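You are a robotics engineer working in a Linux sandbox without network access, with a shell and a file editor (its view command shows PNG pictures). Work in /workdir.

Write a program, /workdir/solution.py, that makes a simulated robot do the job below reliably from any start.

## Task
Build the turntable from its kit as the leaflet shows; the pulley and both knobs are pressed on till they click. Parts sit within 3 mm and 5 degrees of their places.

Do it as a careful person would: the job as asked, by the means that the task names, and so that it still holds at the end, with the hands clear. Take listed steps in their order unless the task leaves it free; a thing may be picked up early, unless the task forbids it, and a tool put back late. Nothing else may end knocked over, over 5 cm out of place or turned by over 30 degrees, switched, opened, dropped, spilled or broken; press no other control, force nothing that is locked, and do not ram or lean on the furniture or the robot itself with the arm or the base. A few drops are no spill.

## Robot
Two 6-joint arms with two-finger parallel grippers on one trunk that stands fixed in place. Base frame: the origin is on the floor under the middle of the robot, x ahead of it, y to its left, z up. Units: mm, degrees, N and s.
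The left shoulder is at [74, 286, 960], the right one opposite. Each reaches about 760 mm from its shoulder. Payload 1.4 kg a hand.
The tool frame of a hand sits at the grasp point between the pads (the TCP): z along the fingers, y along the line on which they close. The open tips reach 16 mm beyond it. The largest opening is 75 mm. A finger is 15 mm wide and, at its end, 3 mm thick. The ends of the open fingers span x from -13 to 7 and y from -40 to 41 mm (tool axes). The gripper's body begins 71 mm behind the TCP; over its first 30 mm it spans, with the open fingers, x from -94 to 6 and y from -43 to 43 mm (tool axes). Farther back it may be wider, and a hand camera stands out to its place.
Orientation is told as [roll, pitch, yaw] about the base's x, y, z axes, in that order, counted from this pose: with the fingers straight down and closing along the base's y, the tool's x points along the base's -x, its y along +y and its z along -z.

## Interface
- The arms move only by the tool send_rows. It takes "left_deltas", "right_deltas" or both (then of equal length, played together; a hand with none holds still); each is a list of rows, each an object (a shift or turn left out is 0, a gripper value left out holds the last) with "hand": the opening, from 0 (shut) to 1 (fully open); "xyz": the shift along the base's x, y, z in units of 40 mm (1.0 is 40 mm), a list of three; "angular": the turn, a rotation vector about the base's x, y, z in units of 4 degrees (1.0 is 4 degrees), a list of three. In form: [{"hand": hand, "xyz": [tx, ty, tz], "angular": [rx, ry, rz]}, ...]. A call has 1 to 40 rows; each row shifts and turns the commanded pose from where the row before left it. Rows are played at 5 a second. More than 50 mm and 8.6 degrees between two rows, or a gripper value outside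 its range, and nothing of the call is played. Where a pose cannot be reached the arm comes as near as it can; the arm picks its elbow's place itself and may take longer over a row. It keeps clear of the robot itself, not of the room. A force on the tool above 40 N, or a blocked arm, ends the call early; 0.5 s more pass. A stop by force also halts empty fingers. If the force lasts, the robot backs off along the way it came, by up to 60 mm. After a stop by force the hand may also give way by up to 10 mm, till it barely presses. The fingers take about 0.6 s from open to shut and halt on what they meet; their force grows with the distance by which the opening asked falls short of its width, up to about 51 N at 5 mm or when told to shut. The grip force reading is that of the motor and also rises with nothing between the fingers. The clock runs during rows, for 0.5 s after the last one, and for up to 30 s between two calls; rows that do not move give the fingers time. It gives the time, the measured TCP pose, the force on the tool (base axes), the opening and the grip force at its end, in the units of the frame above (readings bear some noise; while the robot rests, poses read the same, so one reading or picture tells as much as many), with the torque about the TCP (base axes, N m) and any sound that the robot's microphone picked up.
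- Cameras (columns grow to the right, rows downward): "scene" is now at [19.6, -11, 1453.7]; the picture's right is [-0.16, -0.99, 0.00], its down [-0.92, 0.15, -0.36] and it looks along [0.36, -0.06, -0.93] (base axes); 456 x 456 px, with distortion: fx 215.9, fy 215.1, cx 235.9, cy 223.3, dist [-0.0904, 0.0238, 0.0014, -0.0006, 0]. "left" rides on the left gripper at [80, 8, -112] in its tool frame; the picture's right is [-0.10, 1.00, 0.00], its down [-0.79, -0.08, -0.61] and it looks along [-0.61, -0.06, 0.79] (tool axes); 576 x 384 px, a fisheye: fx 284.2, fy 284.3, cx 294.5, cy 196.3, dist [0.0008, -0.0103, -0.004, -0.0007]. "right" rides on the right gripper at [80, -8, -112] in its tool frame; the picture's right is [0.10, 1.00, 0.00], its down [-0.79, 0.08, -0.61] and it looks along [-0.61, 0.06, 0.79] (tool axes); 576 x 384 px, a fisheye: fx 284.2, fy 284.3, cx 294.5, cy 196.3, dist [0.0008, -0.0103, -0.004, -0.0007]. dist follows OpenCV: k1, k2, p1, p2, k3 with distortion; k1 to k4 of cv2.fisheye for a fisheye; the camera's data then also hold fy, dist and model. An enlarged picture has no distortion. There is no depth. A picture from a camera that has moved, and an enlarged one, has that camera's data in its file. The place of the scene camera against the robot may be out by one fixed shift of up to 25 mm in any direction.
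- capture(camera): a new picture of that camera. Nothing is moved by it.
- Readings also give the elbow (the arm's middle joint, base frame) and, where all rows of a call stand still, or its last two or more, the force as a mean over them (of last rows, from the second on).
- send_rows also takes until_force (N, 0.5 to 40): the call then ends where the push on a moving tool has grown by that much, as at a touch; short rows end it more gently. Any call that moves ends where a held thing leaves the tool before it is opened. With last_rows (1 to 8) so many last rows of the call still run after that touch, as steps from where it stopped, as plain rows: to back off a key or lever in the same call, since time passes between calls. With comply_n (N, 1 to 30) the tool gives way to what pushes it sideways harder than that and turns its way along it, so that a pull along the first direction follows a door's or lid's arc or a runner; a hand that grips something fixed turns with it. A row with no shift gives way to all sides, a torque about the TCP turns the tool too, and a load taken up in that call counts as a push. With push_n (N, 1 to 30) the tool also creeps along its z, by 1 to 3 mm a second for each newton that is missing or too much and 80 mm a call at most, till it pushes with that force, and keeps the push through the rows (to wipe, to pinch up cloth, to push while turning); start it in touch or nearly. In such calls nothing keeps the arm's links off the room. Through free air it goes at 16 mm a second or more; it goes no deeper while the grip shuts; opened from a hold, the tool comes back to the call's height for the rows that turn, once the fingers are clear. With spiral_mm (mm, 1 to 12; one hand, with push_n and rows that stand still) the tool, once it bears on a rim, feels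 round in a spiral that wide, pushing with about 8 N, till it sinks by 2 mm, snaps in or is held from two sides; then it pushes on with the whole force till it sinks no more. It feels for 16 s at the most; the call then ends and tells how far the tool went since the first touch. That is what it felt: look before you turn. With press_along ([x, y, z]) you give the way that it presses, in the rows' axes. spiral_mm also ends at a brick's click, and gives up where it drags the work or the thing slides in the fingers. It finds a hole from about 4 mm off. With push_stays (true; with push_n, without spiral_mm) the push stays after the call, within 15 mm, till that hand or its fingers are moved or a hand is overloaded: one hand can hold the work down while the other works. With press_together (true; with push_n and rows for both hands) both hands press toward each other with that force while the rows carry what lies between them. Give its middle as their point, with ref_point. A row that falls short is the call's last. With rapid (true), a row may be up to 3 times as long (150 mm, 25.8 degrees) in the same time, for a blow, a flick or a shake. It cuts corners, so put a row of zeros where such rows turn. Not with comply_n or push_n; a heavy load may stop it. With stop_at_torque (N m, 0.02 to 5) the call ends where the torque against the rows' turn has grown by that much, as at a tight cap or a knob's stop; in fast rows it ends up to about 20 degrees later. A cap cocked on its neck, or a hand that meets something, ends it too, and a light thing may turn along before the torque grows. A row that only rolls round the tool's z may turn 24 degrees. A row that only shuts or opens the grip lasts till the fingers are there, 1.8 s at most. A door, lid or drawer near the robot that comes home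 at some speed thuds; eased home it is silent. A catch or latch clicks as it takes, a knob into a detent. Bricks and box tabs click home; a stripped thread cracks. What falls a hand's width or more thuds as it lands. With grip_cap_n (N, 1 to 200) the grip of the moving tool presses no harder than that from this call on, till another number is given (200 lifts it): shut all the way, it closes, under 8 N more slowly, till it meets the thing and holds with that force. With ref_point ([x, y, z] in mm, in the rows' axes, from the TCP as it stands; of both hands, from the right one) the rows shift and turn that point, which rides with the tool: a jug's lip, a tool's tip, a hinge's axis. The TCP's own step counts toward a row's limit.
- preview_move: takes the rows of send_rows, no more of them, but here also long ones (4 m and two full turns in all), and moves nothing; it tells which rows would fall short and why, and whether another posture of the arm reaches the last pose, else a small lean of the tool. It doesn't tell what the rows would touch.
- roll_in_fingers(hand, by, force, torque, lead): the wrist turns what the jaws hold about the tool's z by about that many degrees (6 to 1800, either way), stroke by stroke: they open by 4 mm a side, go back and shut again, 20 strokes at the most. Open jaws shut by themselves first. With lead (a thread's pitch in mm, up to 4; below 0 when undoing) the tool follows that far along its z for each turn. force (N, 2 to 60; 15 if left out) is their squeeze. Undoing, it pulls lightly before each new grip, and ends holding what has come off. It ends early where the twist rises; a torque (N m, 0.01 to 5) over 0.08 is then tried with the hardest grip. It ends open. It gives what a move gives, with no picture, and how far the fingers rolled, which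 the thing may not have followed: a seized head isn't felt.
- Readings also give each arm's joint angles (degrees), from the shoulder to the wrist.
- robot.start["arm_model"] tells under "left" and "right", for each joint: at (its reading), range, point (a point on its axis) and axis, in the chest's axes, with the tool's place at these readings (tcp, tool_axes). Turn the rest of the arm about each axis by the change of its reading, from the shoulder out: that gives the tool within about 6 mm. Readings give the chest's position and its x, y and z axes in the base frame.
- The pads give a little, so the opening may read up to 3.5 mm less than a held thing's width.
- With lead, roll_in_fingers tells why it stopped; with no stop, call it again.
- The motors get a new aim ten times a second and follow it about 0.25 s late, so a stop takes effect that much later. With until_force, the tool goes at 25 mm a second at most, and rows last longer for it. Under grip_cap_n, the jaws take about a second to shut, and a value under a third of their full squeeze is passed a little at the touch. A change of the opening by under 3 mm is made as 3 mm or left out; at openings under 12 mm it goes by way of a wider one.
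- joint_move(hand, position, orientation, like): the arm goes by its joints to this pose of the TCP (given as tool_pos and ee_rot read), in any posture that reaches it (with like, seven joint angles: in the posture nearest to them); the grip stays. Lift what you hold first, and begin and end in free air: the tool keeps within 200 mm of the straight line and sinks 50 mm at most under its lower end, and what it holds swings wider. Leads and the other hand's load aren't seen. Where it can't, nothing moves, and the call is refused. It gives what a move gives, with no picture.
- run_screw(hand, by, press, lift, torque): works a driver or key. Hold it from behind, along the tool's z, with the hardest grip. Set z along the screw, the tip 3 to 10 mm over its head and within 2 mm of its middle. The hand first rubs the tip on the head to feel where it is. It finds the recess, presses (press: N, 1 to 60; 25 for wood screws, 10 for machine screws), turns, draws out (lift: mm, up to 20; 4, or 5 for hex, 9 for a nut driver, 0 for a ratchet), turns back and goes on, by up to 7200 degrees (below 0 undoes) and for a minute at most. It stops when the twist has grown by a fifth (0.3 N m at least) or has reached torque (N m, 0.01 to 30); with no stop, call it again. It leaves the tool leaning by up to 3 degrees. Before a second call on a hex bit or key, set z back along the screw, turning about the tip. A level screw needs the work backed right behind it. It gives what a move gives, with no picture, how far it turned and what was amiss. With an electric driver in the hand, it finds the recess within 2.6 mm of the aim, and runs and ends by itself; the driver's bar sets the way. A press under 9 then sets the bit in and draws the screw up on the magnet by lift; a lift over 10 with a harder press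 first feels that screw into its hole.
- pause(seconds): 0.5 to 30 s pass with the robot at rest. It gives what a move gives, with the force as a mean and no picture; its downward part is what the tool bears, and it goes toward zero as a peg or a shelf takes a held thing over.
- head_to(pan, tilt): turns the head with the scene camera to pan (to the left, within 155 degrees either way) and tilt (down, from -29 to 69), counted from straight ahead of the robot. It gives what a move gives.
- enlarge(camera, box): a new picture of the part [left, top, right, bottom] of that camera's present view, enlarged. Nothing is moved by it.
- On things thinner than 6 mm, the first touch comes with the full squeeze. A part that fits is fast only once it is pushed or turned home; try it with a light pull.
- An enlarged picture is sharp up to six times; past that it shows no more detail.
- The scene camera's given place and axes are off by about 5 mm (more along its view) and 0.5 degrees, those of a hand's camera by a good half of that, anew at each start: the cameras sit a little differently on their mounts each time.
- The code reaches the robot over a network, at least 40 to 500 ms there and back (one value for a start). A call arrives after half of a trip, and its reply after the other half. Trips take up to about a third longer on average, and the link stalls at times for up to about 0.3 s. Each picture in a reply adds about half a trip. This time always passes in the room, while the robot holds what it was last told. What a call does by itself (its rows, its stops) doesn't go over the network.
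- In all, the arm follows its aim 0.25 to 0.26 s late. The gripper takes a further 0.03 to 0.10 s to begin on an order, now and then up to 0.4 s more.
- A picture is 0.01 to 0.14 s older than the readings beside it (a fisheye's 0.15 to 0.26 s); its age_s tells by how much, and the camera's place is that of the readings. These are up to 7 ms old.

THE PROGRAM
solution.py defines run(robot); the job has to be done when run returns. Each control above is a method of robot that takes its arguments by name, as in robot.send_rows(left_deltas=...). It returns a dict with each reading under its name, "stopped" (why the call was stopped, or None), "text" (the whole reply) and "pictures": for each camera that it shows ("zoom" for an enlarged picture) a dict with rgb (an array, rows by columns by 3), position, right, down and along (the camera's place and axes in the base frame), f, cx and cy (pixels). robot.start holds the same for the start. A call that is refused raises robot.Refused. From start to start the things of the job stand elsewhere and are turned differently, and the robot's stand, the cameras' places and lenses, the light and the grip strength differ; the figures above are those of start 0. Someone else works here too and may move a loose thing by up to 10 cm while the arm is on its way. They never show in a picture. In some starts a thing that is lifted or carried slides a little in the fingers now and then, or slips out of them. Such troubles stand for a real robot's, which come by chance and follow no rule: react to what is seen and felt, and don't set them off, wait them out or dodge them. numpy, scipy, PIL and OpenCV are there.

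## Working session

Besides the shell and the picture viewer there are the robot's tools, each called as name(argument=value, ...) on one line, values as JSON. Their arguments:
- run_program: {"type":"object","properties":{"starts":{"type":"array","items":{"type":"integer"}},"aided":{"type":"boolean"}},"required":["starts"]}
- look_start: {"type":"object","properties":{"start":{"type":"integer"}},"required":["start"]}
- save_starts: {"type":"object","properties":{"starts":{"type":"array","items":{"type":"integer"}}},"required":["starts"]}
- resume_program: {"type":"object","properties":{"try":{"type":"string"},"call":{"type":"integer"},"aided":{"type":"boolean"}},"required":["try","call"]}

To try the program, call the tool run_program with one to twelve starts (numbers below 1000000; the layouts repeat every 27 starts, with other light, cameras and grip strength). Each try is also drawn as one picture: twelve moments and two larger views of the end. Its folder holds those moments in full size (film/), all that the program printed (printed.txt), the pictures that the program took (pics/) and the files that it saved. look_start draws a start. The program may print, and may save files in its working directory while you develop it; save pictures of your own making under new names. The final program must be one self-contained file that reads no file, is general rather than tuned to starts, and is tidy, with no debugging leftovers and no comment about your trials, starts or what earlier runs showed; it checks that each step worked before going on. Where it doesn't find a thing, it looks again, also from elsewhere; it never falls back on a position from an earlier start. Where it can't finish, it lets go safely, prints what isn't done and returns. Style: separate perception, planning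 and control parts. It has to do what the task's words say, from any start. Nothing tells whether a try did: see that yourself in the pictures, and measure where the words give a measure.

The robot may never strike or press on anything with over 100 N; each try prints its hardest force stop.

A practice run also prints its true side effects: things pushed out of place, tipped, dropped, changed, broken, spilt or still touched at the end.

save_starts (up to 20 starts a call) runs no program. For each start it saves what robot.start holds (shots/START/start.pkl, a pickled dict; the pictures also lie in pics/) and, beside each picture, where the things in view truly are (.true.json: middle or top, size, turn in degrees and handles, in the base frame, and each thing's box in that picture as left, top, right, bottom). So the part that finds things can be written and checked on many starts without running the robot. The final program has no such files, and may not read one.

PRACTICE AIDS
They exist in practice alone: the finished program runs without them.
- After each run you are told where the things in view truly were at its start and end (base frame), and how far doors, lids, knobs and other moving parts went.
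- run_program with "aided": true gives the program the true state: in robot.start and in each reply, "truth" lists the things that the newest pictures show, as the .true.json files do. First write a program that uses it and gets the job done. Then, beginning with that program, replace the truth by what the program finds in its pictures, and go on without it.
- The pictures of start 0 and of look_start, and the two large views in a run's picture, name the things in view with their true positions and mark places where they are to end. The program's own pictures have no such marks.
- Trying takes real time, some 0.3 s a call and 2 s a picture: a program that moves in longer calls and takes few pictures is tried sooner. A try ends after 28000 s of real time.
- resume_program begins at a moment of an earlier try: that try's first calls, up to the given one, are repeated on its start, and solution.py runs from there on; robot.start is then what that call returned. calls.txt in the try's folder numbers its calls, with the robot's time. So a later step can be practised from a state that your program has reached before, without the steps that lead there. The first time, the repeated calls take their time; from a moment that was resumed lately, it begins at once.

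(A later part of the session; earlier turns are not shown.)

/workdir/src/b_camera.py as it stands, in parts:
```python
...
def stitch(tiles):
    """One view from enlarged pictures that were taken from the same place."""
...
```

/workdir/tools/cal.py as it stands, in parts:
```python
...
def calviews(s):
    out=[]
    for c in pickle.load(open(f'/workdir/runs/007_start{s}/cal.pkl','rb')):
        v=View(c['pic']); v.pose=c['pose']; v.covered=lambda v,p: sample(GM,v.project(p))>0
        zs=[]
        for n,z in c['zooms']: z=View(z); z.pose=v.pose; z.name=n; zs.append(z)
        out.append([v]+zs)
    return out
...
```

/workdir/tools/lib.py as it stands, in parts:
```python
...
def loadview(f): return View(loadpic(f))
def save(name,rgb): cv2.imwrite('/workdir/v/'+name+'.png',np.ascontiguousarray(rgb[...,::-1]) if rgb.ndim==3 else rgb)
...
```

```bash
cd /workdir && cat src/a_geometry.py src/b_camera.py src/c_shapes.py
```

```text
from functools import cached_property

import cv2
import numpy as np
from scipy.spatial.transform import Rotation

# ============================================================================
# Geometry. A pose is a 4 x 4 matrix; lengths are in mm.
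# ============================================================================

X, Y, Z = np.eye(3)


def unit(v):
    v = np.asarray(v, float)
    return v / np.maximum(np.linalg.norm(v, axis=-1, keepdims=True), 1e-12)


def norm(v):
    return float(np.linalg.norm(v))


def turn(axis, degrees):
    """Rotation matrix about an axis."""
    return cv2.Rodrigues(unit(axis) * np.radians(degrees))[0]


def turn_by(vector):
    """Rotation matrix of a rotation vector (radians)."""
    return cv2.Rodrigues(np.asarray(vector, float))[0]


def turn_vector(rotation):
    return Rotation.from_matrix(rotation).as_rotvec()


def angle_of(rotation):
    return float(np.degrees(np.arccos(np.clip((np.trace(rotation[:3, :3]) - 1) / 2, -1, 1))))


def angle_between(a, b):
    return float(np.degrees(np.arccos(np.clip(unit(a) @ unit(b), -1, 1))))


def align(a, b):
    """The least rotation that takes direction a to direction b."""
    axis = np.cross(unit(a), unit(b))
    if norm(axis) < 1e-9:
        axis = np.cross(a, X if abs(unit(a)[0]) < 0.9 else Y)
    return turn(axis, angle_between(a, b))


def pose(rotation=None, position=(0, 0, 0)):
    result = np.eye(4)
    if rotation is not None:
        result[:3, :3] = rotation
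    result[:3, 3] = position
    return result


def inverse(p):
    result = np.zeros_like(p)
    result[..., :3, :3] = np.swapaxes(p[..., :3, :3], -1, -2)
    result[..., :3, 3] = -(result[..., :3, :3] @ p[..., :3, 3:])[..., 0]
    result[..., 3, 3] = 1
    return result


def apply(p, points):
    return np.asarray(points, float) @ p[:3, :3].T + p[:3, 3]


def shifted(p, shift):
    result = p.copy()
    result[..., :3, 3] += shift
    return result


def turned_about(p, rotation, point):
    """Pose p after a rotation about a point."""
    return pose(rotation, point - rotation @ point) @ p


def between(a, b, share):
    """The pose that lies the given share of the way from a to b."""
    rotation = turn_by(turn_vector(b[:3, :3] @ a[:3, :3].T) * share) @ a[:3, :3]
    return pose(rotation, a[:3, 3] + (b[:3, 3] - a[:3, 3]) * share)


def yaw_of(p):
    return float(np.degrees(np.arctan2(p[1, 0], p[0, 0])))


def wrap(degrees, period=360):
    return (degrees + period / 2) % period - period / 2


FINGERS_DOWN = np.diag([-1.0, 1.0, -1.0])


# ============================================================================
# Perception: pictures
# ============================================================================

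class View:
    """A picture with its lens, and the camera's pose as it is best known."""

    def __init__(self, picture):
        self.rgb = np.ascontiguousarray(picture["rgb"], dtype=np.uint8)
        self.height, self.width = self.rgb.shape[:2]
        self.focal = np.array([picture["f"], picture.get("fy", picture["f"])], float)
        self.centre = np.array([picture["cx"], picture["cy"]], float) - PIXEL_ORIGIN
        self.lens = picture.get("model")
        self.dist = np.array(picture.get("dist", [0] * 5), float)
        u, _, vt = np.linalg.svd(np.array([picture[k] for k in ("right", "down", "along")]).T)
        self.told = pose(u @ vt, picture["position"])
        self.pose = self.told
        self.covered = None

    @property
    def eye(self):
        return self.pose[:3, 3]

    def pixels_of(self, local):
        """Pixels of points given in the camera's own axes."""
        x, y, z = local[..., 0], local[..., 1], local[..., 2]
        if self.lens == "fisheye":
            r = np.maximum(np.hypot(x, y), 1e-9)
            t = np.arctan2(r, z)
            s = np.minimum(t, 1.4) ** 2
            k = self.dist
            scale = t * (1 + s * (k[0] + s * (k[1] + s * (k[2] + s * k[3])))) / r
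            x, y = x * scale, y * scale
        else:
            z = np.maximum(z, 1e-3)
            x, y = x / z, y / z
            if self.lens == "radial":
                k1, k2, p1, p2, k3 = self.dist
                s = x * x + y * y
                scale = 1 + s * (k1 + s * (k2 + s * k3))
                x, y = (x * scale + 2 * p1 * x * y + p2 * (s + 2 * x * x),
                        y * scale + 2 * p2 * x * y + p1 * (s + 2 * y * y))
        return np.stack([x, y], -1) * self.focal + self.centre

    def project(self, points):
        return self.pixels_of((np.asarray(points, float) - self.eye) @ self.pose[:3, :3])

    def rays(self, pixels):
        """Directions of the lines of sight through pixels."""
        flat = (np.asarray(pixels, float) - self.centre) / self.focal
        if self.lens == "fisheye":
            r = np.maximum(np.linalg.norm(flat, axis=-1, keepdims=True), 1e-9)
            t, k = r, self.dist
            for _ in range(5):
                s = np.minimum(t, 1.4) ** 2
                t = r / (1 + s * (k[0] + s * (k[1] + s * (k[2] + s * k[3]))))
            local = np.concatenate([flat / r * np.sin(t), np.cos(t)], -1)
        else:
            if self.lens == "radial":
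                flat = cv2.undistortPoints(flat.reshape(-1, 1, 2), np.eye(3), self.dist).reshape(flat.shape)
            local = unit(np.concatenate([flat, np.ones_like(flat[..., :1])], -1))
        return local @ self.pose[:3, :3].T

    def on_plane(self, pixels, height):
        rays = self.rays(pixels)
        return self.eye + rays * (height - self.eye[2]) / np.minimum(rays[..., 2:], -1e-3)

    def holds(self, pixels, border=2):
        return ((pixels[..., 0] >= border) & (pixels[..., 0] <= self.width - 1 - border)
                & (pixels[..., 1] >= border) & (pixels[..., 1] <= self.height - 1 - border))

    @cached_property
    def tone(self):
        """Logarithmic colours: contrasts in them are the same in light and in shade."""
        return np.log(cv2.GaussianBlur(self.rgb.astype(np.float32), (0, 0), 0.8) + 16)

    @cached_property
    def steps(self):
        """The structure tensor of the colours, in units of the faintest edge that counts."""
        dx, dy = (cv2.Scharr(self.tone, -1, a, 1 - a, scale=1 / 32) for a in (1, 0))
        dx, dy = (cv2.transform(d, OPPONENT_COLOURS) for d in (dx, dy))
        tensor = np.dstack([cv2.transform(a * b, np.ones((1, 3))) for a, b in ((dx, dx), (dx, dy), (dy, dy))])
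        grain = np.median(tensor[::4, ::4, 0] + tensor[::4, ::4, 2])
        return tensor / np.float32(0.02 ** 2 + 4 * min(grain, 0.015 ** 2))

    @cached_property
    def ridges(self):
        """How the brightness bends, in units of the faintest thin line that counts."""
        grey = self.tone.mean(2)
        return np.dstack([cv2.Sobel(grey, -1, a, 2 - a, scale=-0.25 / 0.012) for a in (2, 1, 0)])

    def edge_strength(self, pixels, normals, thin=False):
        """How strong an edge across the given normal is at each pixel; 1 is barely one."""
        values = sample(self.ridges if thin else self.steps, pixels)
        nx, ny = normals[..., 0].astype(np.float32), normals[..., 1].astype(np.float32)
        across = values[..., 0] * (nx * nx) + values[..., 1] * (2 * nx * ny) + values[..., 2] * (ny * ny)
        along = np.abs(values[..., 0] + values[..., 2] - across)
        if thin:
            return np.maximum(across - 2 * along, 0) ** 2
        return np.maximum(across - 5 * along, 0)


PIXEL_ORIGIN = 0.5
OPPONENT_COLOURS = np.array([[1 / 3, 1 / 3, 1 / 3], [0.8, -0.8, 0], [0.25, 0.25, -0.5]], np.float32)


def sample(image, pixels):
    """Values of an image at an array of places between pixels."""
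    flat = np.asarray(pixels, np.float32).reshape(-1, 2)
    count = len(flat)
    flat = np.concatenate([flat, np.zeros((-count % 1024, 2), np.float32)]).reshape(-1, 1024, 2)
    if not count:
        return np.zeros(pixels.shape[:-1] + image.shape[2:], image.dtype)
    values = cv2.remap(image, flat, None, cv2.INTER_LINEAR, borderMode=cv2.BORDER_REPLICATE)
    return values.reshape((-1,) + image.shape[2:])[:count].reshape(pixels.shape[:-1] + image.shape[2:])


def stitch(tiles):
    """One view from enlarged pictures that were taken from the same place."""
    focal = min(tile.focal[0] for tile in tiles)
    low = np.min([-t.centre / t.focal for t in tiles], 0)
    high = np.max([((t.width - 1, t.height - 1) - t.centre) / t.focal for t in tiles], 0)
    size = tuple(int(n) for n in (high - low) * focal)
    total = np.zeros(size[::-1] + (3,), np.float32)
    weights = np.zeros(size[::-1], np.float32)
    for tile in tiles:
        scale = focal / tile.focal[0]
        shift = -low * focal - tile.centre * scale
        matrix = np.array([[scale, 0, shift[0]], [0, scale, shift[1]]])
        ramps = [np.clip(np.minimum(np.arange(n), np.arange(n)[::-1]), 0.01, 8) for n in (tile.height, tile.width)]
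        weight = cv2.warpAffine(np.outer(*ramps).astype(np.float32), matrix, size)
        total += weight[..., None] * cv2.warpAffine(tile.rgb, matrix, size, flags=cv2.INTER_CUBIC,
                                                    borderMode=cv2.BORDER_REPLICATE)
        weights += weight
    right, down, along, position = tiles[0].told[:3].T
    cx, cy = -low * focal + PIXEL_ORIGIN
    return View({"rgb": np.round(total / np.maximum(weights, 1e-6)[..., None]), "f": focal, "cx": cx, "cy": cy,
                 "right": right, "down": down, "along": along, "position": position})


# ============================================================================
# Shapes: things are built of rods and blocks
# ============================================================================

class Solid:
    """A block, or a rod along its frame's z, with the holes that are cut into it."""

    def __init__(self, frame, half, material, radii=None, holes=(), rims=(True, True)):
        self.frame, self.half, self.material = frame, np.array(half, float), material
        self.radii, self.holes, self.rims = radii, holes, rims
        self._fixed = {}

    def local(self, points):
        return (points - self.frame[:3, 3]) @ self.frame[:3, :3]

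    def crossing(self, eye, rays, grow=0.0):
        """Where rays from the eye enter and leave the solid; they miss it if they leave first."""
        origin, rays, half = self.local(eye), rays @ self.frame[:3, :3], self.half + grow
        steps = np.where(np.abs(rays) < 1e-9, 1e-9, rays)
        a, b = (-half - origin) / steps, (half - origin) / steps
        enter, leave = np.minimum(a, b), np.maximum(a, b)
        if self.radii is None:
            return enter.max(-1), leave.min(-1)
        square = np.maximum(rays[:, 0] ** 2 + rays[:, 1] ** 2, 1e-12)
        middle = -(rays[:, :2] @ origin[:2]) / square
        spread = middle ** 2 - (origin[:2] @ origin[:2] - half[0] ** 2) / square
        spread = np.where(spread > 0, np.sqrt(np.abs(spread)), -1.0)
        return np.maximum(enter[:, 2], middle - spread), np.minimum(leave[:, 2], middle + spread)

    def first_hit(self, eye, rays, grow=0.0):
        """How far along each ray the solid is met, and whether that is inside one of its holes."""
        enter, leave = self.crossing(eye, rays, grow)
        in_hole = np.zeros(len(rays), bool)
        for hole in self.holes:
            a, b = hole.crossing(eye, rays, -grow if grow < 0 else 0.0)
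            through = (a <= enter + 3 * abs(grow) + 1e-6) & (enter < b) & (a < b)
            enter = np.where(through, b, enter)
            in_hole |= through
        return np.where((enter < leave - 1e-6) & (enter > 0), enter, np.inf), in_hole

    def distance(self, points):
        """Signed distance of points from the solid."""
        p = np.abs(self.local(points))
        if self.radii is None:
            out = p - self.half
        else:
            out = np.stack([np.hypot(p[..., 0], p[..., 1]) - max(self.radii), p[..., 2] - self.half[2]], -1)
        result = np.sqrt((np.maximum(out, 0) ** 2).sum(-1)) + np.minimum(out.max(-1), 0)
        for hole in self.holes:
            if hole.radii is not None and hole.radii[0] > 30:
                result = np.maximum(result, hole.radii[0] - np.hypot(p[..., 0], p[..., 1]))
        return result

    def edges(self, eye, spacing, is_hole=False):
        """Runs of points with their tangents: the solid's creases, and its outline from the eye."""
        if spacing not in self._fixed:
            self._fixed[spacing] = [self._placed(run) for run in self._creases(spacing)]
        runs = list(self._fixed[spacing])
        if self.radii is not None and not is_hole:
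            runs += [self._placed(run) for run in self._outline(self.local(eye), spacing)]
        for hole in self.holes:
            runs += hole.edges(eye, spacing, True)
        return runs

    def _placed(self, run):
        return apply(self.frame, run[0]), run[1] @ self.frame[:3, :3].T

    def _creases(self, spacing):
        a, b, c = self.half
        ends = [k for k in (0, 1) if self.rims[k]]
        if self.radii is not None:
            return [circle_run(self.radii[k], (-c, c)[k], spacing) for k in ends]
        corners = [(-a, -b), (a, -b), (a, b), (-a, b)]
        runs = [line_run(corners[i - 1] + ((-c, c)[k],), corners[i] + ((-c, c)[k],), spacing)
                for k in ends for i in range(4)]
        if self.material:
            runs += [line_run(corner + (-c,), corner + (c,), spacing) for corner in corners]
        return runs

    def _outline(self, eye, spacing):
        (low, high), c = self.radii, self.half[2]
        level = low + (high - low) * (eye[2] + c) / (2 * c)
        reach = np.hypot(eye[0], eye[1])
        if abs(level) >= reach:
            return []
        runs = []
        for side in (-1, 1):
            angle = np.arctan2(eye[1], eye[0]) + side * np.arccos(level / reach)
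            out = np.array([np.cos(angle), np.sin(angle), 0])
            runs.append(line_run(out * low - c * Z, out * high + c * Z, spacing))
        return runs


def line_run(a, b, spacing):
    a, b = np.array(a, float), np.array(b, float)
    count = max(1, int(round(norm(b - a) / spacing)))
    return a + np.outer((np.arange(count) + 0.5) / count, b - a), np.tile(unit(b - a), (count, 1))


def circle_run(radius, height, spacing):
    angles = np.linspace(0, 2 * np.pi, max(10, int(2 * np.pi * radius / spacing)), endpoint=False)
    c, s = np.cos(angles), np.sin(angles)
    return np.stack([radius * c, radius * s, 0 * c + height], 1), np.stack([-s, c, 0 * c], 1)


def rod(width, low, high, material, top=None, at=(0, 0), holes=(), rims=(True, True), frame=np.eye(4)):
    """An upright rod; with top, a cone that ends with that width."""
    radii = (width / 2, (width if top is None else top) / 2)
    half = (min(radii), min(radii), (high - low) / 2)
    return Solid(frame @ pose(None, (*at, (low + high) / 2)), half, material, radii, holes, rims)


def block(size, low, high, material, at=(0, 0), holes=(), rims=(True, True), frame=np.eye(4)):
    half = (size[0] / 2, size[1] / 2, (high - low) / 2)
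    return Solid(frame @ pose(None, (*at, (low + high) / 2)), half, material, None, holes, rims)


def bore(width, low, high, at=(0, 0), rims=(True, True)):
    return rod(width, low, high, None, at=at, rims=rims)


TOP, BOTTOM, NEITHER = (False, True), (True, False), (False, False)


class Shape:
    """Solids, and the borders and thin bright lines that are printed on them."""

    def __init__(self, solids, borders=(), lines=()):
        self.solids, self.borders, self.lines = solids, borders, lines
        self.skin = np.concatenate([apply(s.frame, self._rim_points(s)) for s in solids])
        self.middle = (self.skin.min(0) + self.skin.max(0)) / 2
        self.radius = float(np.linalg.norm(self.skin - self.middle, axis=1).max())

    @staticmethod
    def _rim_points(solid):
        a, b, c = solid.half
        if solid.radii is None:
            return [(x, y, z) for x in (-a, a) for y in (-b, b) for z in (-c, c)]
        return np.concatenate([circle_run(r, z, np.pi * r / 8.01)[0] for r, z in zip(solid.radii, (-c, c))])

    def distance(self, points):
        return np.min([solid.distance(points) for solid in self.solids], 0)

    def hides(self, eye, points, grow=-0.06):
        reach = np.linalg.norm(points - eye, axis=1)
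        rays = (points - eye) / reach[:, None]
        along = rays @ (self.middle - eye)
        near = np.flatnonzero(norm(self.middle - eye) ** 2 - along ** 2 < (self.radius + 2) ** 2)
        hidden = np.zeros(len(points), bool)
        for solid in self.solids if len(near) else ():
            hidden[near] |= solid.first_hit(eye, rays[near], grow)[0] < reach[near]
        return hidden

    def edges(self, eye, spacing):
        """Points and tangents of the edges that show from the eye, and which of them are thin lines."""
        runs = [run for solid in self.solids for run in solid.edges(eye, spacing)]
        runs += [line_run(a, b, spacing) for a, b in self.borders]
        steps = sum(len(run[0]) for run in runs)
        runs += [line_run(a, b, 2 * spacing) for a, b in self.lines]
        points, tangents = (np.concatenate(column) for column in zip(*runs))
        shown = ~self.hides(eye, points)
        self.run_ids = np.concatenate([np.full(len(run[0]), k) for k, run in enumerate(runs)])[shown]  # DEV
        return points[shown], tangents[shown], (np.arange(len(points)) >= steps)[shown]
```

```bash
cd /workdir && cat src/d_kit.py src/e_fit.py
```

```text
# ============================================================================
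# The kit. The world frame lies in the middle of the kit board's top, with x
# away from the robot. A part's frame lies at its foot, with z along its axis.
# ============================================================================

BOARD_HALF = np.array([190.0, 440.0])
TABLE_Z = -9.0
DECK_Z = 40.0       # the top of the plinth
SOCKET_Z = 22.0     # the floor of its holes

CENTRE_HOLE, MOTOR_HOLE, PILLAR_HOLE, REST_HOLE = (-35, -12), (-110, 85), (108, 62), (108, -20)
TONE_SHAFT, VOLUME_SHAFT, IDLER_POST = (-128, -92), (72, -92), (-107, 60)
PILLAR_HOLDER, REST_HOLDER, SPINDLE_HOLDER = (15, -200), (15, -270), (-130, -270)
TAIL_PIN = (0, 31)


def pin(width, low, high, chamfer, tip, at=(0, 0)):
    return [rod(width, low, high - chamfer, "steel", at=at, rims=BOTTOM),
            rod(width, high - chamfer, high, "steel", top=tip, at=at, rims=TOP)]


def peg(width, high, material):
    return [rod(width - 3, 0, 1.5, material, top=width, rims=BOTTOM), rod(width, 1.5, high, material, rims=TOP)]


def cap(width, seam, high, socket, material):
    """A press-on cap: a sleeve with a socket, and a lid."""
    return [rod(width, 0, seam, material, holes=[bore(socket, 0, seam - 1, rims=BOTTOM)]),
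            rod(width, seam, high - 0.4, material, rims=TOP)]


def make_board():
    x, y = BOARD_HALF - 6
    corners = [(-x, -y, 0), (x, -y, 0), (x, y, 0), (-x, y, 0)]
    grid = [((-x, k, 0), (x, k, 0)) for k in range(-400, 401, 50)]
    grid += [((k, -y, 0), (k, y, 0)) for k in range(-150, 151, 50)]
    return Shape([block(2 * BOARD_HALF, TABLE_Z, -1, "pine", rims=TOP)],
                 [(corners[k - 1], corners[k]) for k in range(4)], grid)


def make_plinth():
    holes = [bore(width, SOCKET_Z, DECK_Z, at, TOP)
             for width, at in ((23, CENTRE_HOLE), (33, MOTOR_HOLE), (17, PILLAR_HOLE))]
    holes.append(block((17, 11.2), SOCKET_Z, DECK_Z, None, REST_HOLE, rims=TOP))
    solids = [block((300, 230), 10, DECK_Z, "wood", holes=holes, rims=TOP)]
    for at in (TONE_SHAFT, VOLUME_SHAFT):
        solids += [rod(14, DECK_Z, 41.7, "steel", at=at), *pin(5.9, 41.7, 52, 2.1, 3.6, at)]
    return Shape(solids + [rod(11.9, DECK_Z, 58, "brass", at=IDLER_POST), *pin(6, 58, 76.2, 3, 3, IDLER_POST)])


BOARD = make_board()
PLINTH = make_plinth()
HOLDERS = Shape([
    block((36, 36), 0, 18, "pine", PILLAR_HOLDER, [bore(17.8, 0, 18, PILLAR_HOLDER, TOP)]),
    block((30, 36), 0, 18, "pine", REST_HOLDER, [block((11.8, 17.8), 0, 18, None, REST_HOLDER, rims=TOP)]),
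    block((36, 36), 0, 24, "pine", SPINDLE_HOLDER, [bore(9.6, 0, 24, SPINDLE_HOLDER, TOP)])])

SHAPES = {
    "bearing": Shape([*peg(22, 18, "brass"), rod(32, 18, 30, "brass", holes=[bore(8.5, 18, 30, rims=TOP)])]),
    "motor": Shape([*peg(32, 30, "blue"), rod(28.7, 30, 33.6, "steel"), *pin(5, 33.6, 46, 1.5, 3.2)]),
    "spindle": Shape([rod(7.9, 0, 21.2, "steel"), rod(27.9, 21.2, 25, "steel"), *pin(6.9, 25, 68, 3.4, 3.5)]),
    "pulley": Shape(cap(16, 13.9, 17, 5.7, "brass")),
    "knob": Shape(cap(24, 12.2, 15.8, 6.7, "cream")),
    "idler": Shape([rod(32, 0, 11, "green", holes=[bore(6.8, 0, 11)])]),
    "platter": Shape([rod(170, 0, 14, "steel", holes=[bore(151.4, 0, 14)]),
                      rod(30, 0, 14, "steel", holes=[bore(7.8, 0, 14)]),
                      *[block((66, 12), 0, 13.4, "steel", (44, 0), frame=pose(turn(Z, 90 * k))) for k in range(4)]]),
    "mat": Shape([rod(164, 0, 3, "cork", holes=[bore(8, 0, 3, rims=BOTTOM)]),
                  rod(38, 3, 15, "red", holes=[bore(8, 3, 15, rims=TOP)])]),
    "rest": Shape([block((16, 10), 0, 18, "black"), block((22, 14), 18, 56, "black"),
                   *[block((5, 14), 56, 68, "black", (x, 0), rims=TOP) for x in (-8.5, 8.5)]]),
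    "pillar": Shape([*peg(16, 18, "steel"), rod(28, 18, 52, "steel"), *pin(8, 52, 74, 3, 4.1)]),
    "tone arm": Shape([rod(24, 0, 18, "black", holes=[bore(8.7, 0, 18)]),
                       rod(9, -130, -11.5, "steel", frame=pose(turn(X, -90), (0, 0, 8.8))),
                       block((16, 30), 0, 6.5, "black", (0, 26)), *pin(6, 6.5, 24.3, 3, 3, TAIL_PIN),
                       block((17.5, 38), 10.5, 14.5, "black", (0, -149)),
                       block((13.5, 22), 0, 10.5, "red", (0, -153)),
                       block((15.5, 5), 12.5, 14.5, "black", (16.5, -154))]),
    "weight": Shape([rod(48, 0, 8, "black", holes=[bore(8, 0, 8, rims=BOTTOM)]), rod(29.8, 8, 25.4, "black")]),
    "ring": Shape([rod(26, 0, 14, "grey", holes=[bore(6.8, 0, 14)])]),
}


# ============================================================================
# Perception: fitting shapes to the edges in pictures
# ============================================================================

class Thing:
    """A shape at a pose."""

    def __init__(self, shape, where, name=None):
        self.shape, self.pose, self.name = shape, where, name

    @property
    def middle(self):
        return apply(self.pose, self.shape.middle)

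    def moved(self, motion):
        return Thing(self.shape, motion @ self.pose, self.name)

    def hides(self, eye, points, grow):
        back = inverse(self.pose)
        return self.shape.hides(apply(back, eye), apply(back, points), grow)

    def distance(self, points):
        return self.shape.distance(apply(inverse(self.pose), points))


class Outline:
    """The edges of some things that show in a view, as points with their normals in the picture."""

    def __init__(self, view, things, others=(), step=5.0):
        columns = []
        for index, thing in enumerate(things):
            eye = apply(inverse(thing.pose), view.eye)
            spacing = step * max(norm(eye - thing.shape.middle), 100) / view.focal[0]
            spacing = 2 ** (round(2 * np.log2(max(spacing, thing.shape.radius / 130))) / 2)
            points, tangents, thin = thing.shape.edges(eye, spacing)
            points, tangents = apply(thing.pose, points), tangents @ thing.pose[:3, :3].T
            keep = np.flatnonzero(view.holds(view.project(points), 3)
                                  & (unit(points - view.eye) @ view.pose[:3, 2] > 0.53))
            for other in [*things, *others]:
                if other is not thing and len(keep):
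                    keep = keep[~other.hides(view.eye, points[keep], -0.3)]
            if view.covered is not None and len(keep):
                keep = keep[~view.covered(view, points[keep])]
            columns.append((points[keep], tangents[keep], thin[keep], np.full(len(keep), index)))
            columns[-1] += (thing.shape.run_ids[keep],)  # DEV
        self.run_ids = np.concatenate([c[4] for c in columns]); columns = [c[:4] for c in columns]  # DEV
        self.view = view
        self.points, tangents, self.thin, self.owners = (np.concatenate(column) for column in zip(*columns))
        self.pixels = view.project(self.points)
        self.normals = unit(view.project(self.points + 0.05 * tangents) - self.pixels)[:, ::-1] * (1, -1)

    def slopes(self, pivot):
        """How far each edge moves across itself for a shift (mm) and a turn (degrees) about the pivot."""
        shift = np.stack([((self.view.project(self.points + 0.01 * axis) - self.pixels) * self.normals).sum(1)
                          for axis in (X, Y, Z)], 1) / 0.01
        return np.hstack([shift, np.radians(np.cross(self.points - pivot, shift))])

    def matches(self, reach, count):
        """The strongest edges of the picture across each point: their offsets and how sure they are."""
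        offsets = np.arange(-reach - 1, reach + 2)
        pixels = self.pixels[:, None] + offsets[None, :, None] * self.normals[:, None]
        power = self.view.edge_strength(pixels, self.normals[:, None])
        if self.thin.any():
            power[self.thin] = self.view.edge_strength(pixels[self.thin], self.normals[self.thin, None], True)
        level = np.sqrt(power * self.view.holds(pixels, 1))
        before, here, after = level[:, :-2], level[:, 1:-1], level[:, 2:]
        peaks = np.where((here > before) & (here >= after), here, 0)
        places = offsets[1:-1] + 0.5 * (after - before) / np.maximum(2 * here - before - after, 1e-6)
        best = np.argsort(-peaks, axis=1)[:, :count]
        peaks, places = np.take_along_axis(peaks, best, 1), np.take_along_axis(places, best, 1)
        return np.where(peaks > 0, places, 0), peaks ** 2 / (peaks ** 2 + 1)

    def support(self, slack=1.0):
        """For each point, how well the picture bears its edge out, from 0 to 1."""
        places, trust = self.matches(int(2 * slack + 1), 2)
        return (trust * np.exp(-0.5 * (places / slack) ** 2)).max(1, initial=0)


def twist(values, pivot):
    """The motion for a shift (mm) and a turn (degrees) about a pivot."""
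    return shifted(turned_about(np.eye(4), turn_by(np.radians(values[3:])), pivot), values[:3])


def spread(shift, tilt, lift=None, spin=None, axes=np.eye(3)):
    """How far a pose may be off (mm, degrees); lift and spin are along and about the third of the axes."""
    sizes = [shift, shift, shift if lift is None else lift, tilt, tilt, tilt if spin is None else spin]
    return np.kron(np.eye(2), axes) * sizes


class Fit:
    """The rigid motion of some things that makes their edges meet those of the views best."""

    def __init__(self, views, things, doubt, others=(), pivot=None, tries=1500, step=5.0, slack=1.0):
        self.pivot = things[0].middle if pivot is None else pivot
        self.motion, self.score, self.count, self.error = np.eye(4), 0.0, 0, doubt @ doubt.T
        state = np.zeros(doubt.shape[1])
        for stage in range(0 if tries else 1, 4):
            self.outlines = [Outline(view, [t.moved(self.motion) for t in things], others, step) for view in views]
            self.count = sum(len(o.points) for o in self.outlines)
            if self.count < 8:
                return
            if stage == 3:
                break
            slopes = [o.slopes(apply(self.motion, self.pivot)) @ doubt for o in self.outlines]
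            sways = [np.linalg.norm(s, axis=1) for s in slopes]
            if stage == 0:
                found = [o.matches(int(np.clip(2.5 * np.median(s) if len(s) else 0, 5, 70)), 7)
                         for o, s in zip(self.outlines, sways)]
            else:
                found = [o.matches(7 if stage == 1 else 3, 3) for o in self.outlines]
            slopes, sways = np.vstack(slopes), np.concatenate(sways)
            places, trust = (np.vstack(column) for column in zip(*found))
            places = places + (slopes @ state)[:, None]
            if stage == 0:
                state = self._search(slopes, places, trust, np.maximum(0.16 * sways, 1.2), tries)
            else:
                widths = (2.4, 1.7, 1.2, 1.2) if stage == 1 else (1.2, 0.9, 0.8, 0.8)
                state, firmness = self._settle(state, slopes, places, trust, np.outer(widths, np.ones(len(sways))))
                self.error = doubt @ np.linalg.inv(firmness) @ doubt.T
            self.motion = twist(doubt @ state, self.pivot)
        self.surprise = norm(state)
        self.score = float(np.concatenate([o.support(slack) for o in self.outlines]).mean())

    def _search(self, slopes, places, trust, width, tries):
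        """Try many motions on a part of the edges, and settle the most promising of them."""
        some = np.arange(len(slopes))[::max(1, len(slopes) // 300)]
        states = np.random.default_rng(0).normal(size=(tries, slopes.shape[1])) * np.linspace(0, 1.7, tries)[:, None] ** 0.5
        grid = np.arange(-72, 73, dtype=np.float32)
        gaps = (grid - places[some, :, None].astype(np.float32)) / width[some, None, None].astype(np.float32)
        table = (trust[some, :, None] / (1 + gaps * gaps)).max(1)
        cells = np.clip(np.rint(states @ slopes[some].T) + 72, 0, 144).astype(int)
        merits = table[np.arange(len(some)), cells].mean(1)
        widths = [np.maximum(width * share, 1.0) for share in (1.3, 1, 1, 0.7, 0.5, 0.35, 0.25, 0.17, 0.1)]
        best, best_merit = None, -np.inf
        for _ in range(5):
            first = states[np.argmax(merits)]
            merits[np.median(np.abs((states - first) @ slopes[some[::6]].T) / width[some[::6]], axis=1) < 1] = -1
            state = self._settle(first, slopes[some], places[some], trust[some], [w[some] for w in widths])[0]
            gaps = (places - (slopes @ state)[:, None]) / np.maximum(0.25 * width, 1.0)[:, None]
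            merit = (trust * np.exp(-0.5 * gaps ** 2)).max(1).mean() - 0.002 * state @ state
            if merit > best_merit:
                best, best_merit = state, merit
        return best

    @staticmethod
    def _settle(state, slopes, places, trust, widths):
        """Least squares with soft matches that are narrowed step by step."""
        for width in widths:
            gaps = places - (slopes @ state)[:, None]
            shares = trust * np.exp(-0.5 * (gaps / width[:, None]) ** 2)
            shares = shares / ((shares.sum(1) + 0.25) * (0.7 * width) ** 2)[:, None]
            firmness = slopes.T @ (slopes * shares.sum(1)[:, None]) + np.eye(len(state))
            state = state + np.linalg.solve(firmness, slopes.T @ (shares * gaps).sum(1) - state)
        return state, firmness


def locate_camera(views, things, doubt, pivot, others=(), **options):
    """Correct the pose of views from one camera by things whose places are known."""
    fit = Fit(views, things, doubt, others, pivot, **options)
    for view in views:
        view.pose = inverse(fit.motion) @ view.pose
    return fit
```

```bash
cd /workdir && cat tools/lib.py tools/cal.py tools/exp.sh exp/common.py exp/e2.py exp/e4.py
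```

```text
import glob,os,json,pickle,sys,time
for _f in sorted(glob.glob('/workdir/src/[a-z]_*.py')):
    exec(compile(open(_f).read(),_f,'exec'))
from mont import mont
np.set_printoptions(precision=2,suppress=True,linewidth=170)
def loadpic(f):
    p=json.load(open(f[:-4]+'.json')); p['rgb']=cv2.imread(f)[...,::-1]; return p
def loadview(f): return View(loadpic(f))
def save(name,rgb): cv2.imwrite('/workdir/v/'+name+'.png',np.ascontiguousarray(rgb[...,::-1]) if rgb.ndim==3 else rgb)
def truth(s):
    T={}
    for c in ['scene','left','right']:
        for t in json.load(open(f'/workdir/shots/{s%27}/pics/000_{c}.true.json'))['things']:
            T[(t['name'],tuple(t['centre']))]=t
    return list(T.values())
def draw(view,things,others=(),scale=1,step=3,crop=None,img=None):
    o=Outline(view,things,others,step); sup=o.support()
    im=view.rgb if img is None else img; off=np.zeros(2)
    if crop is not None:
        c=np.rint(view.project(things[0].middle) if np.isscalar(crop) else crop[:2]).astype(int); h=crop if np.isscalar(crop) else crop[2]
        im=cv2.getRectSubPix(im,(2*h+1,2*h+1),(float(c[0]),float(c[1]))); off=c-h
    im=cv2.resize(im,None,fx=scale,fy=scale,interpolation=cv2.INTER_CUBIC)
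    for p,s in zip(o.pixels,sup):
        q=(p-off+0.5)*scale-0.5
        cv2.circle(im,(int(q[0]*16),int(q[1]*16)),10,(0,255,255) if s>0.4 else (255,0,255),-1,cv2.LINE_AA,4)
    return im
def find_board_dev(v,s):
    B=np.array([t for t in truth(s) if 'board' in t['name']][0]['centre'],float); B[2]=759
    v.pose=shifted(v.told,-B)
    P=[t for t in truth(s) if 'plinth' in t['name']][0]
    pl=Thing(PLINTH,pose(turn(Z,P['yaw']),[P['centre'][0]-B[0],P['centre'][1]-B[1],0]),'plinth')
    base=[Thing(BOARD,np.eye(4)),Thing(HOLDERS,np.eye(4))]
    f=locate_camera([v],base,spread(12,0.5),np.zeros(3),[pl],step=10,tries=4000)
    f=locate_camera([v],base,spread(2,0.3),np.zeros(3),[pl],step=6)
    return B,pl,base,f
from lib import *
def raw_edges(shape,eye,spacing):
    runs=[run for solid in shape.solids for run in solid.edges(eye,spacing)]+[line_run(a,b,spacing) for a,b in shape.borders]
    n=sum(len(r[0]) for r in runs); runs+=[line_run(a,b,2*spacing) for a,b in shape.lines]
    p,t=(np.concatenate(c) for c in zip(*runs)); return p,t,np.arange(len(p))>=n
def calibrate(make,P,obs,free=None,widths=(6,5,4,3,3,2,2,1.5,1.2,1,1,1),psig=2.0,spacing=0.517,others=None):
    """obs: list of [views,pose,doubt]"""
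    free=list(P) if free is None else free; n=len(free); P=dict(P); P0=dict(P)
    states=[np.zeros(6) for _ in obs]; pose0=[o[1] for o in obs]
    for w in widths:
        sh=make(**P); pert=[make(**{**P,k:P[k]+1e-6}) for k in free]
        H=np.eye(n+6*len(obs)); g=np.zeros(len(H)); H[:n,:n]/=psig**2; g[:n]=[(P0[k]-P[k])/psig**2 for k in free]
        for i,(views,T,doubt) in enumerate(obs):
            idx=np.r_[0:n,n+6*i:n+6*i+6]; g[idx[n:]]=-states[i]
            for v in views:
                eye=apply(inverse(T),v.eye); sp=spacing*(1 if v.focal[0]>500 and norm(eye)<500 else 4)
                p,t,thin=raw_edges(sh,eye,sp); W=apply(T,p)
                k=np.flatnonzero(v.holds(v.project(W),4)&(unit(W-v.eye)@v.pose[:3,2]>0.55)); k=k[~sh.hides(eye,p[k])]
                if v.covered is not None: k=k[~v.covered(v,W[k])]
                if not len(k): continue
                o=Outline.__new__(Outline); o.view=v;o.points=W[k];o.thin=thin[k];o.pixels=v.project(W[k]);o.normals=unit(v.project(W[k]+.05*t[k]@T[:3,:3].T)-o.pixels)[:,::-1]*(1,-1)
                J=np.array([((v.project(apply(T,raw_edges(q,eye,sp)[0][k]))-o.pixels)*o.normals).sum(1)/1e-6 for q in pert]).T.reshape(len(k),n)
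                J=np.hstack([J,o.slopes(apply(T,sh.middle))@doubt])
                ww=w if sp==spacing else max(0.8,w/3)
                pl,tr=o.matches(int(3*ww+1),4); s=tr**2*np.exp(-.5*(pl/ww)**2); s/=((s.sum(1)+.2)*ww**2)[:,None]
                H[np.ix_(idx,idx)]+=J.T@(J*s.sum(1)[:,None]); g[idx]+=J.T@(s*pl).sum(1)
        d=np.linalg.solve(H,g)
        for j,k in enumerate(free): P[k]+=d[j]
        for i,o in enumerate(obs):
            states[i]=states[i]+d[n+6*i:n+6*i+6]; o[1]=twist(o[2]@states[i],apply(pose0[i],sh.middle))@pose0[i]
    sd=np.sqrt(np.diag(np.linalg.inv(H)))
    print('  '.join(f'{k}={P[k]:.2f}'+(f'(±{sd[j]:.1f})' if sd[j]>.08 else '') for j,k in enumerate(free)))
    return P
GM=np.zeros((384,576),np.uint8); cv2.fillPoly(GM,[(np.array([[292,196],[236,285],[140,365],[180,500],[590,500],[615,370],[478,196],[455,300],[455,405],[380,405],[380,370],[300,358]])/1.3).astype(np.int32)],1)
def calviews(s):
    out=[]
    for c in pickle.load(open(f'/workdir/runs/007_start{s}/cal.pkl','rb')):
        v=View(c['pic']); v.pose=c['pose']; v.covered=lambda v,p: sample(GM,v.project(p))>0
        zs=[]
        for n,z in c['zooms']: z=View(z); z.pose=v.pose; z.name=n; zs.append(z)
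        out.append([v]+zs)
    return out
def boardof(s):
    B=np.array([t for t in truth(s) if 'board' in t['name']][0]['centre'],float); B[2]=759; return B
cat src/[a-y]_*.py exp/common.py exp/$1.py > solution.py
import pickle
class Log:
    def __init__(self,robot):
        self.r=robot; self.start=robot.start; self.Refused=robot.Refused; self.log=[('start',{},self.strip(robot.start),None)]; self.last=robot.start; self.tag=None
    def strip(self,r):
        r=dict(r); r['pictures']={c:{k:v for k,v in p.items() if k!='rgb'} for c,p in r.get('pictures',{}).items()}; return r
    def __getattr__(self,n):
        def f(**k):
            r=getattr(self.r,n)(**k); self.log.append((n,k,self.strip(r),self.tag))
            if 'left_tool_pos' in r: self.last=r
            return r
        return f
    def save(self): pickle.dump(self.log,open('log.pkl','wb'))
def rd(r,h): return pose(Rotation.from_euler('xyz',r[h+'_ee_rot'],degrees=True).as_matrix()@FINGERS_DOWN,r[h+'_tool_pos'])
def tool(p,yaw=0,tilt=0): return pose(turn(Z,yaw)@turn(Y,-tilt)@FINGERS_DOWN,p)
def mkrows(a,b,step=30,deg=6,hand=None):
    d=b[:3,3]-a[:3,3]; w=np.degrees(turn_vector(b[:3,:3]@a[:3,:3].T))
    n=int(max(1,np.ceil(norm(d)/step),np.ceil(norm(w)/deg)))
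    r={'xyz':(d/40/n).tolist(),'angular':(w/4/n).tolist()}
    if hand is not None: r['hand']=hand
    return [r]*n
def go(R,h,T,step=30,hand=None,**k):
    return R.send_rows(**{h+'_deltas':mkrows(rd(R.last,h),T,step,hand=hand)},**k)
def fish(p,P):
    d=np.array(P,float)-p['position']; x,y,z=d@p['right'],d@p['down'],d@p['along']
    r=np.hypot(x,y); t=np.arctan2(r,z)
    return p['cx']+p['f']*t*x/r,p['cy']+p['f']*t*y/r
def show(r,h,s=''): print(s,r['clock'],r[h+'_tool_pos'],r[h+'_ee_rot'],'F',r[h+'_wrist_force'],'gap',r[h+'_finger_gap'],r[h+'_gripper_force'],r['stopped'] or '')
def run(robot):
    R=Log(robot)
    try: main(R)
    finally: R.save()
def radial(p,xy):
    K=np.array([[p['f'],0,p['cx']],[0,p['fy'],p['cy']],[0,0,1]])
    return cv2.projectPoints(np.c_[xy,np.ones(len(xy))],np.zeros(3),np.zeros(3),K,np.array(p['dist']))[0][:,0]
def main(R):
    a=mkrows(rd(R.last,'left'),tool([200,520,1000]),45); n=len(a)
    d=(np.array([200,-520,1000])-R.last['right_tool_pos'])/40/n
    R.send_rows(left_deltas=a,right_deltas=[{'xyz':d.tolist()}]*n)
    R.head_to(pan=0,tilt=69)
    p=R.capture(camera='scene')['pictures']['scene']
    B=np.array([t for t in R.start['truth'] if 'board' in t['name']][0]['centre'])
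    C=np.array([[B[0]+x,B[1]+y,z] for x in(-225,310) for y in(-520,470) for z in (750,800)])-p['position']
    xy=np.c_[C@p['right'],C@p['down']]/(C@p['along'])[:,None]
    lo,hi=xy.min(0),xy.max(0)
    side=0.36
    nx,ny=np.ceil((hi-lo)/(side*0.96)).astype(int)
    for y in np.linspace(lo[1],hi[1]-side,ny):
        for x in np.linspace(lo[0],hi[0]-side,nx):
            q=radial(p,np.array([[x,y+side/2],[x+side/2,y],[x+side,y+side/2],[x+side/2,y+side]]))
            z=R.enlarge(camera='scene',box=[float(q[0,0]),float(q[1,1]),float(q[2,0]),float(q[3,1])])['pictures']['zoom']
    print(nx,ny,z['f'],456/side,-z['cx']/z['f'],x,-z['cy']/z['f'],y)
def main(R):
    G=[]
    R.head_to(pan=0,tilt=45)
    def shot(h):
        R.pause(seconds=1); v=View(R.capture(camera='scene')['pictures']['scene']); zs=[]
        for c,r in [((0,0,-90),135),((0,0,-30),65)]:
            c=apply(rd(R.last,h),c); u=v.project(c); w=r/norm(c-v.eye)*v.focal[0]; zs.append(R.enlarge(camera='scene',box=[u[0]-w,u[1]-w,u[0]+w,u[1]+w])['pictures']['zoom'])
        G.append(dict(zooms=zs,read=R.strip(R.last),h=h))
    h='left'
    for p,yaw,tilt,roll,hand in [([420,-100,1150],-90,90,0,1),([420,-100,1150],-90,90,45,1),([420,-100,1150],-90,90,45,0),([420,-100,1150],-90,90,-45,0),([420,-100,1150],-90,90,-45,1),([420,0,1000],0,-15,0,1)]:
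        T=tool(p,yaw,tilt)@pose(turn(Z,roll)); show(go(R,h,T,45,hand=hand),h); print(R.last['left_joint angles']); shot(h)
    go(R,h,tool([380,230,900]),45,hand=1); go(R,'right',tool([380,-100,900]),45)
    O=[]
    for hand in (1,0.6,0.3,0):
        R.send_rows(left_deltas=[{'hand':hand}]*2,right_deltas=[{'hand':hand}]*2)
        for h in ('left','right'):
            O.append(dict(h=h,pic=R.capture(camera=h)['pictures'][h],zoom=R.enlarge(camera=h,box=[180,100,410,330])['pictures']['zoom'],read=R.strip(R.last)))
    pickle.dump((G,O),open('grip.pkl','wb'))
    for T in (tool([400,100,900],180,0),tool([650,100,850],160,-40),tool([800,100,850],-15,40),tool([200,200,800],0,30),tool([380,-20,900],0,0)):
        r=R.preview_move(left_deltas=mkrows(rd(R.last,'left'),T)); print(r['text'][:600],list(r))
```

```bash
cd /workdir && ls v | head -80; ls start0/pics; python3 -c "
import pickle
s=pickle.load(open('shots/0/start.pkl','rb'))
print(s['arm_model'])
print(s['text'][:1500])
"
```

```text
calposes0.pkl
m.png
m2.png
000_left.json
000_left.png
000_right.json
000_right.png
000_scene.json
000_scene.png
{'left': {'at': [46.2, 21.74, 0.0, 75.41, 82.72, 90.1, 46.02], 'range': [[-148.0, 173.0], [-88.0, 118.0], [0.0, 0.0], [2.0, 175.0], [-88.0, 88.0], [2.0, 178.0], [-118.0, 118.0]], 'point': [[60.0, 300.0, -40.9], [73.8, 285.5, 0.0], [73.8, 285.5, 0.0], [141.5, 215.0, 245.2], [314.9, 34.2, 274.3], [342.4, 5.5, 200.4], [315.2, 34.0, 165.0]], 'axis': [[0.0, 0.0, -1.0], [0.7217, 0.6922, 0.0], [0.0, 0.0, 0.0], [0.7217, 0.6922, 0.0], [0.7217, 0.6922, 0.0], [0.6922, -0.7217, 0.0024], [-0.0029, 0.0005, 1.0]], 'slides': [False, False, False, False, False, False, False], 'tcp': [271.6, 34.1, 33.9], 'tool_axes': [[-1.0, 0.003, -0.0029], [0.003, 1.0, -0.0005], [0.0029, -0.0005, -1.0]]}, 'right':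 {'at': [-46.33, 3.47, 0.0, 97.83, 78.39, 90.5, -46.13], 'range': [[-148.0, 173.0], [-88.0, 118.0], [0.0, 0.0], [2.0, 175.0], [-88.0, 88.0], [2.0, 178.0], [-118.0, 118.0]], 'point': [[60.0, -300.0, -40.9], [73.8, -314.5, 0.0], [73.8, -314.5, 0.0], [84.9, -326.0, 263.5], [258.9, -508.3, 274.4], [286.4, -537.2, 200.6], [259.0, -509.0, 165.1]], 'axis': [[0.0, 0.0, 1.0], [0.7234, 0.6905, 0.0], [0.0, 0.0, 0.0], [0.7234, 0.6905, 0.0], [0.7234, 0.6905, 0.0], [-0.6904, 0.7234, -0.0055], [-0.0026, -0.0101, -0.9999]], 'slides': [False, False, False, False, False, False, False], 'tcp': [214.7, -510.1, 34.2], 'tool_axes': [[-1.0, 0.0036, 0.0025], [0.0035, 0.9999, -0.0101], [-0.0026, -0.0101, -0.9999]]}}
clock: 0.0
left_tool_pos: [271.7, 34.1, 994.0]
left_ee_rot: [0.0, -0.2, -0.2]
left_wrist_force: [0.6, 0.4, 0.2]
left_wrist_torque: [-0.01, 0.03, 0.02]
left_finger_gap: 75.0
left_gripper_force: 0.1
left_joint angles: [46.2, 21.7, 0.0, 75.4, 82.7, 90.1, 46.0]
left_elbow: [141.0, 215.1, 1205.0]
right_tool_pos: [214.6, -510.0, 994.2]
right_ee_rot: [-0.6, 0.1, -0.2]
right_wrist_force: [0.3, 0.4, -0.5]
right_wrist_torque: [0.01, -0.02, 0.02]
right_finger_gap: 75.0
right_gripper_force: 0.2
right_joint angles: [-46.3, 3.5, 0.0, 97.8, 78.4, 90.5, -46.1]
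right_elbow: [85.0, -326.0, 1224.0]
chest position: [-0.0, -0.0, 959.9]
chest axes: [[1.0, 0.0, 0.0], [0.0, 1.0, 0.0], [0.0, 0.0, 1.0]]
head pan, tilt: [-9.5, 68.6]
```

View /workdir/start0/pics/000_scene.png

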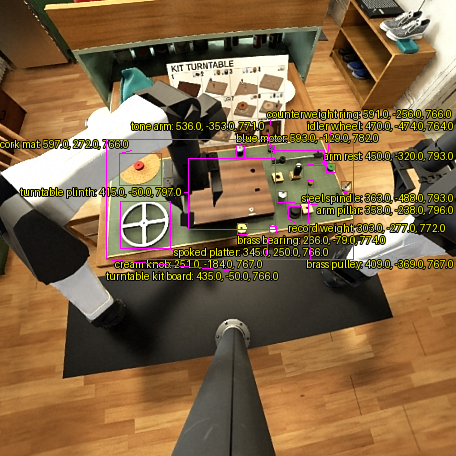

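```bash
cd /workdir && cat tools/mont.py && cat > /tmp/a.py <<'E'
import sys; sys.path.insert(0,'tools')
from lib import *
fs=sorted(glob.glob('runs/006_start13/pics/*zoom.png'))
v=stitch([loadview(f) for f in fs]); print(v.rgb.shape); save('m',v.rgb)
C=calviews(0)
print(len(C))
ims=[c[0].rgb for c in C[:6]]
save('m2',np.vstack([np.hstack(ims[:3]),np.hstack(ims[3:6])]))
E
python3 /tmp/a.py
```

```text
import sys,cv2,numpy as np
def mont(ims,cols,scale=1.0):
    ims=[cv2.resize(i,None,fx=scale,fy=scale,interpolation=cv2.INTER_CUBIC if scale>1 else cv2.INTER_AREA) for i in ims]
    h=max(i.shape[0] for i in ims); w=max(i.shape[1] for i in ims)
    rows=(len(ims)+cols-1)//cols
    M=np.zeros((rows*h,cols*w,3),np.uint8)
    for k,i in enumerate(ims): M[k//cols*h:k//cols*h+i.shape[0],k%cols*w:k%cols*w+i.shape[1]]=i
    return M
if __name__=='__main__':
    out=sys.argv[1]; cols=int(sys.argv[2]); sc=float(sys.argv[3])
    ims=[]
    for f in sys.argv[4:]:
        i=cv2.imread(f); cv2.putText(i,f.split('/')[-1][:-4],(2,12),0,0.4,(0,255,255),1); ims.append(i)
    cv2.imwrite(out,mont(ims,cols,sc))
(763, 1814, 3)Traceback (most recent call last):
  File "/tmp/a.py", line 5, in <module>
    C=calviews(0)
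      ^^^^^^^^
NameError: name 'calviews' is not defined
```

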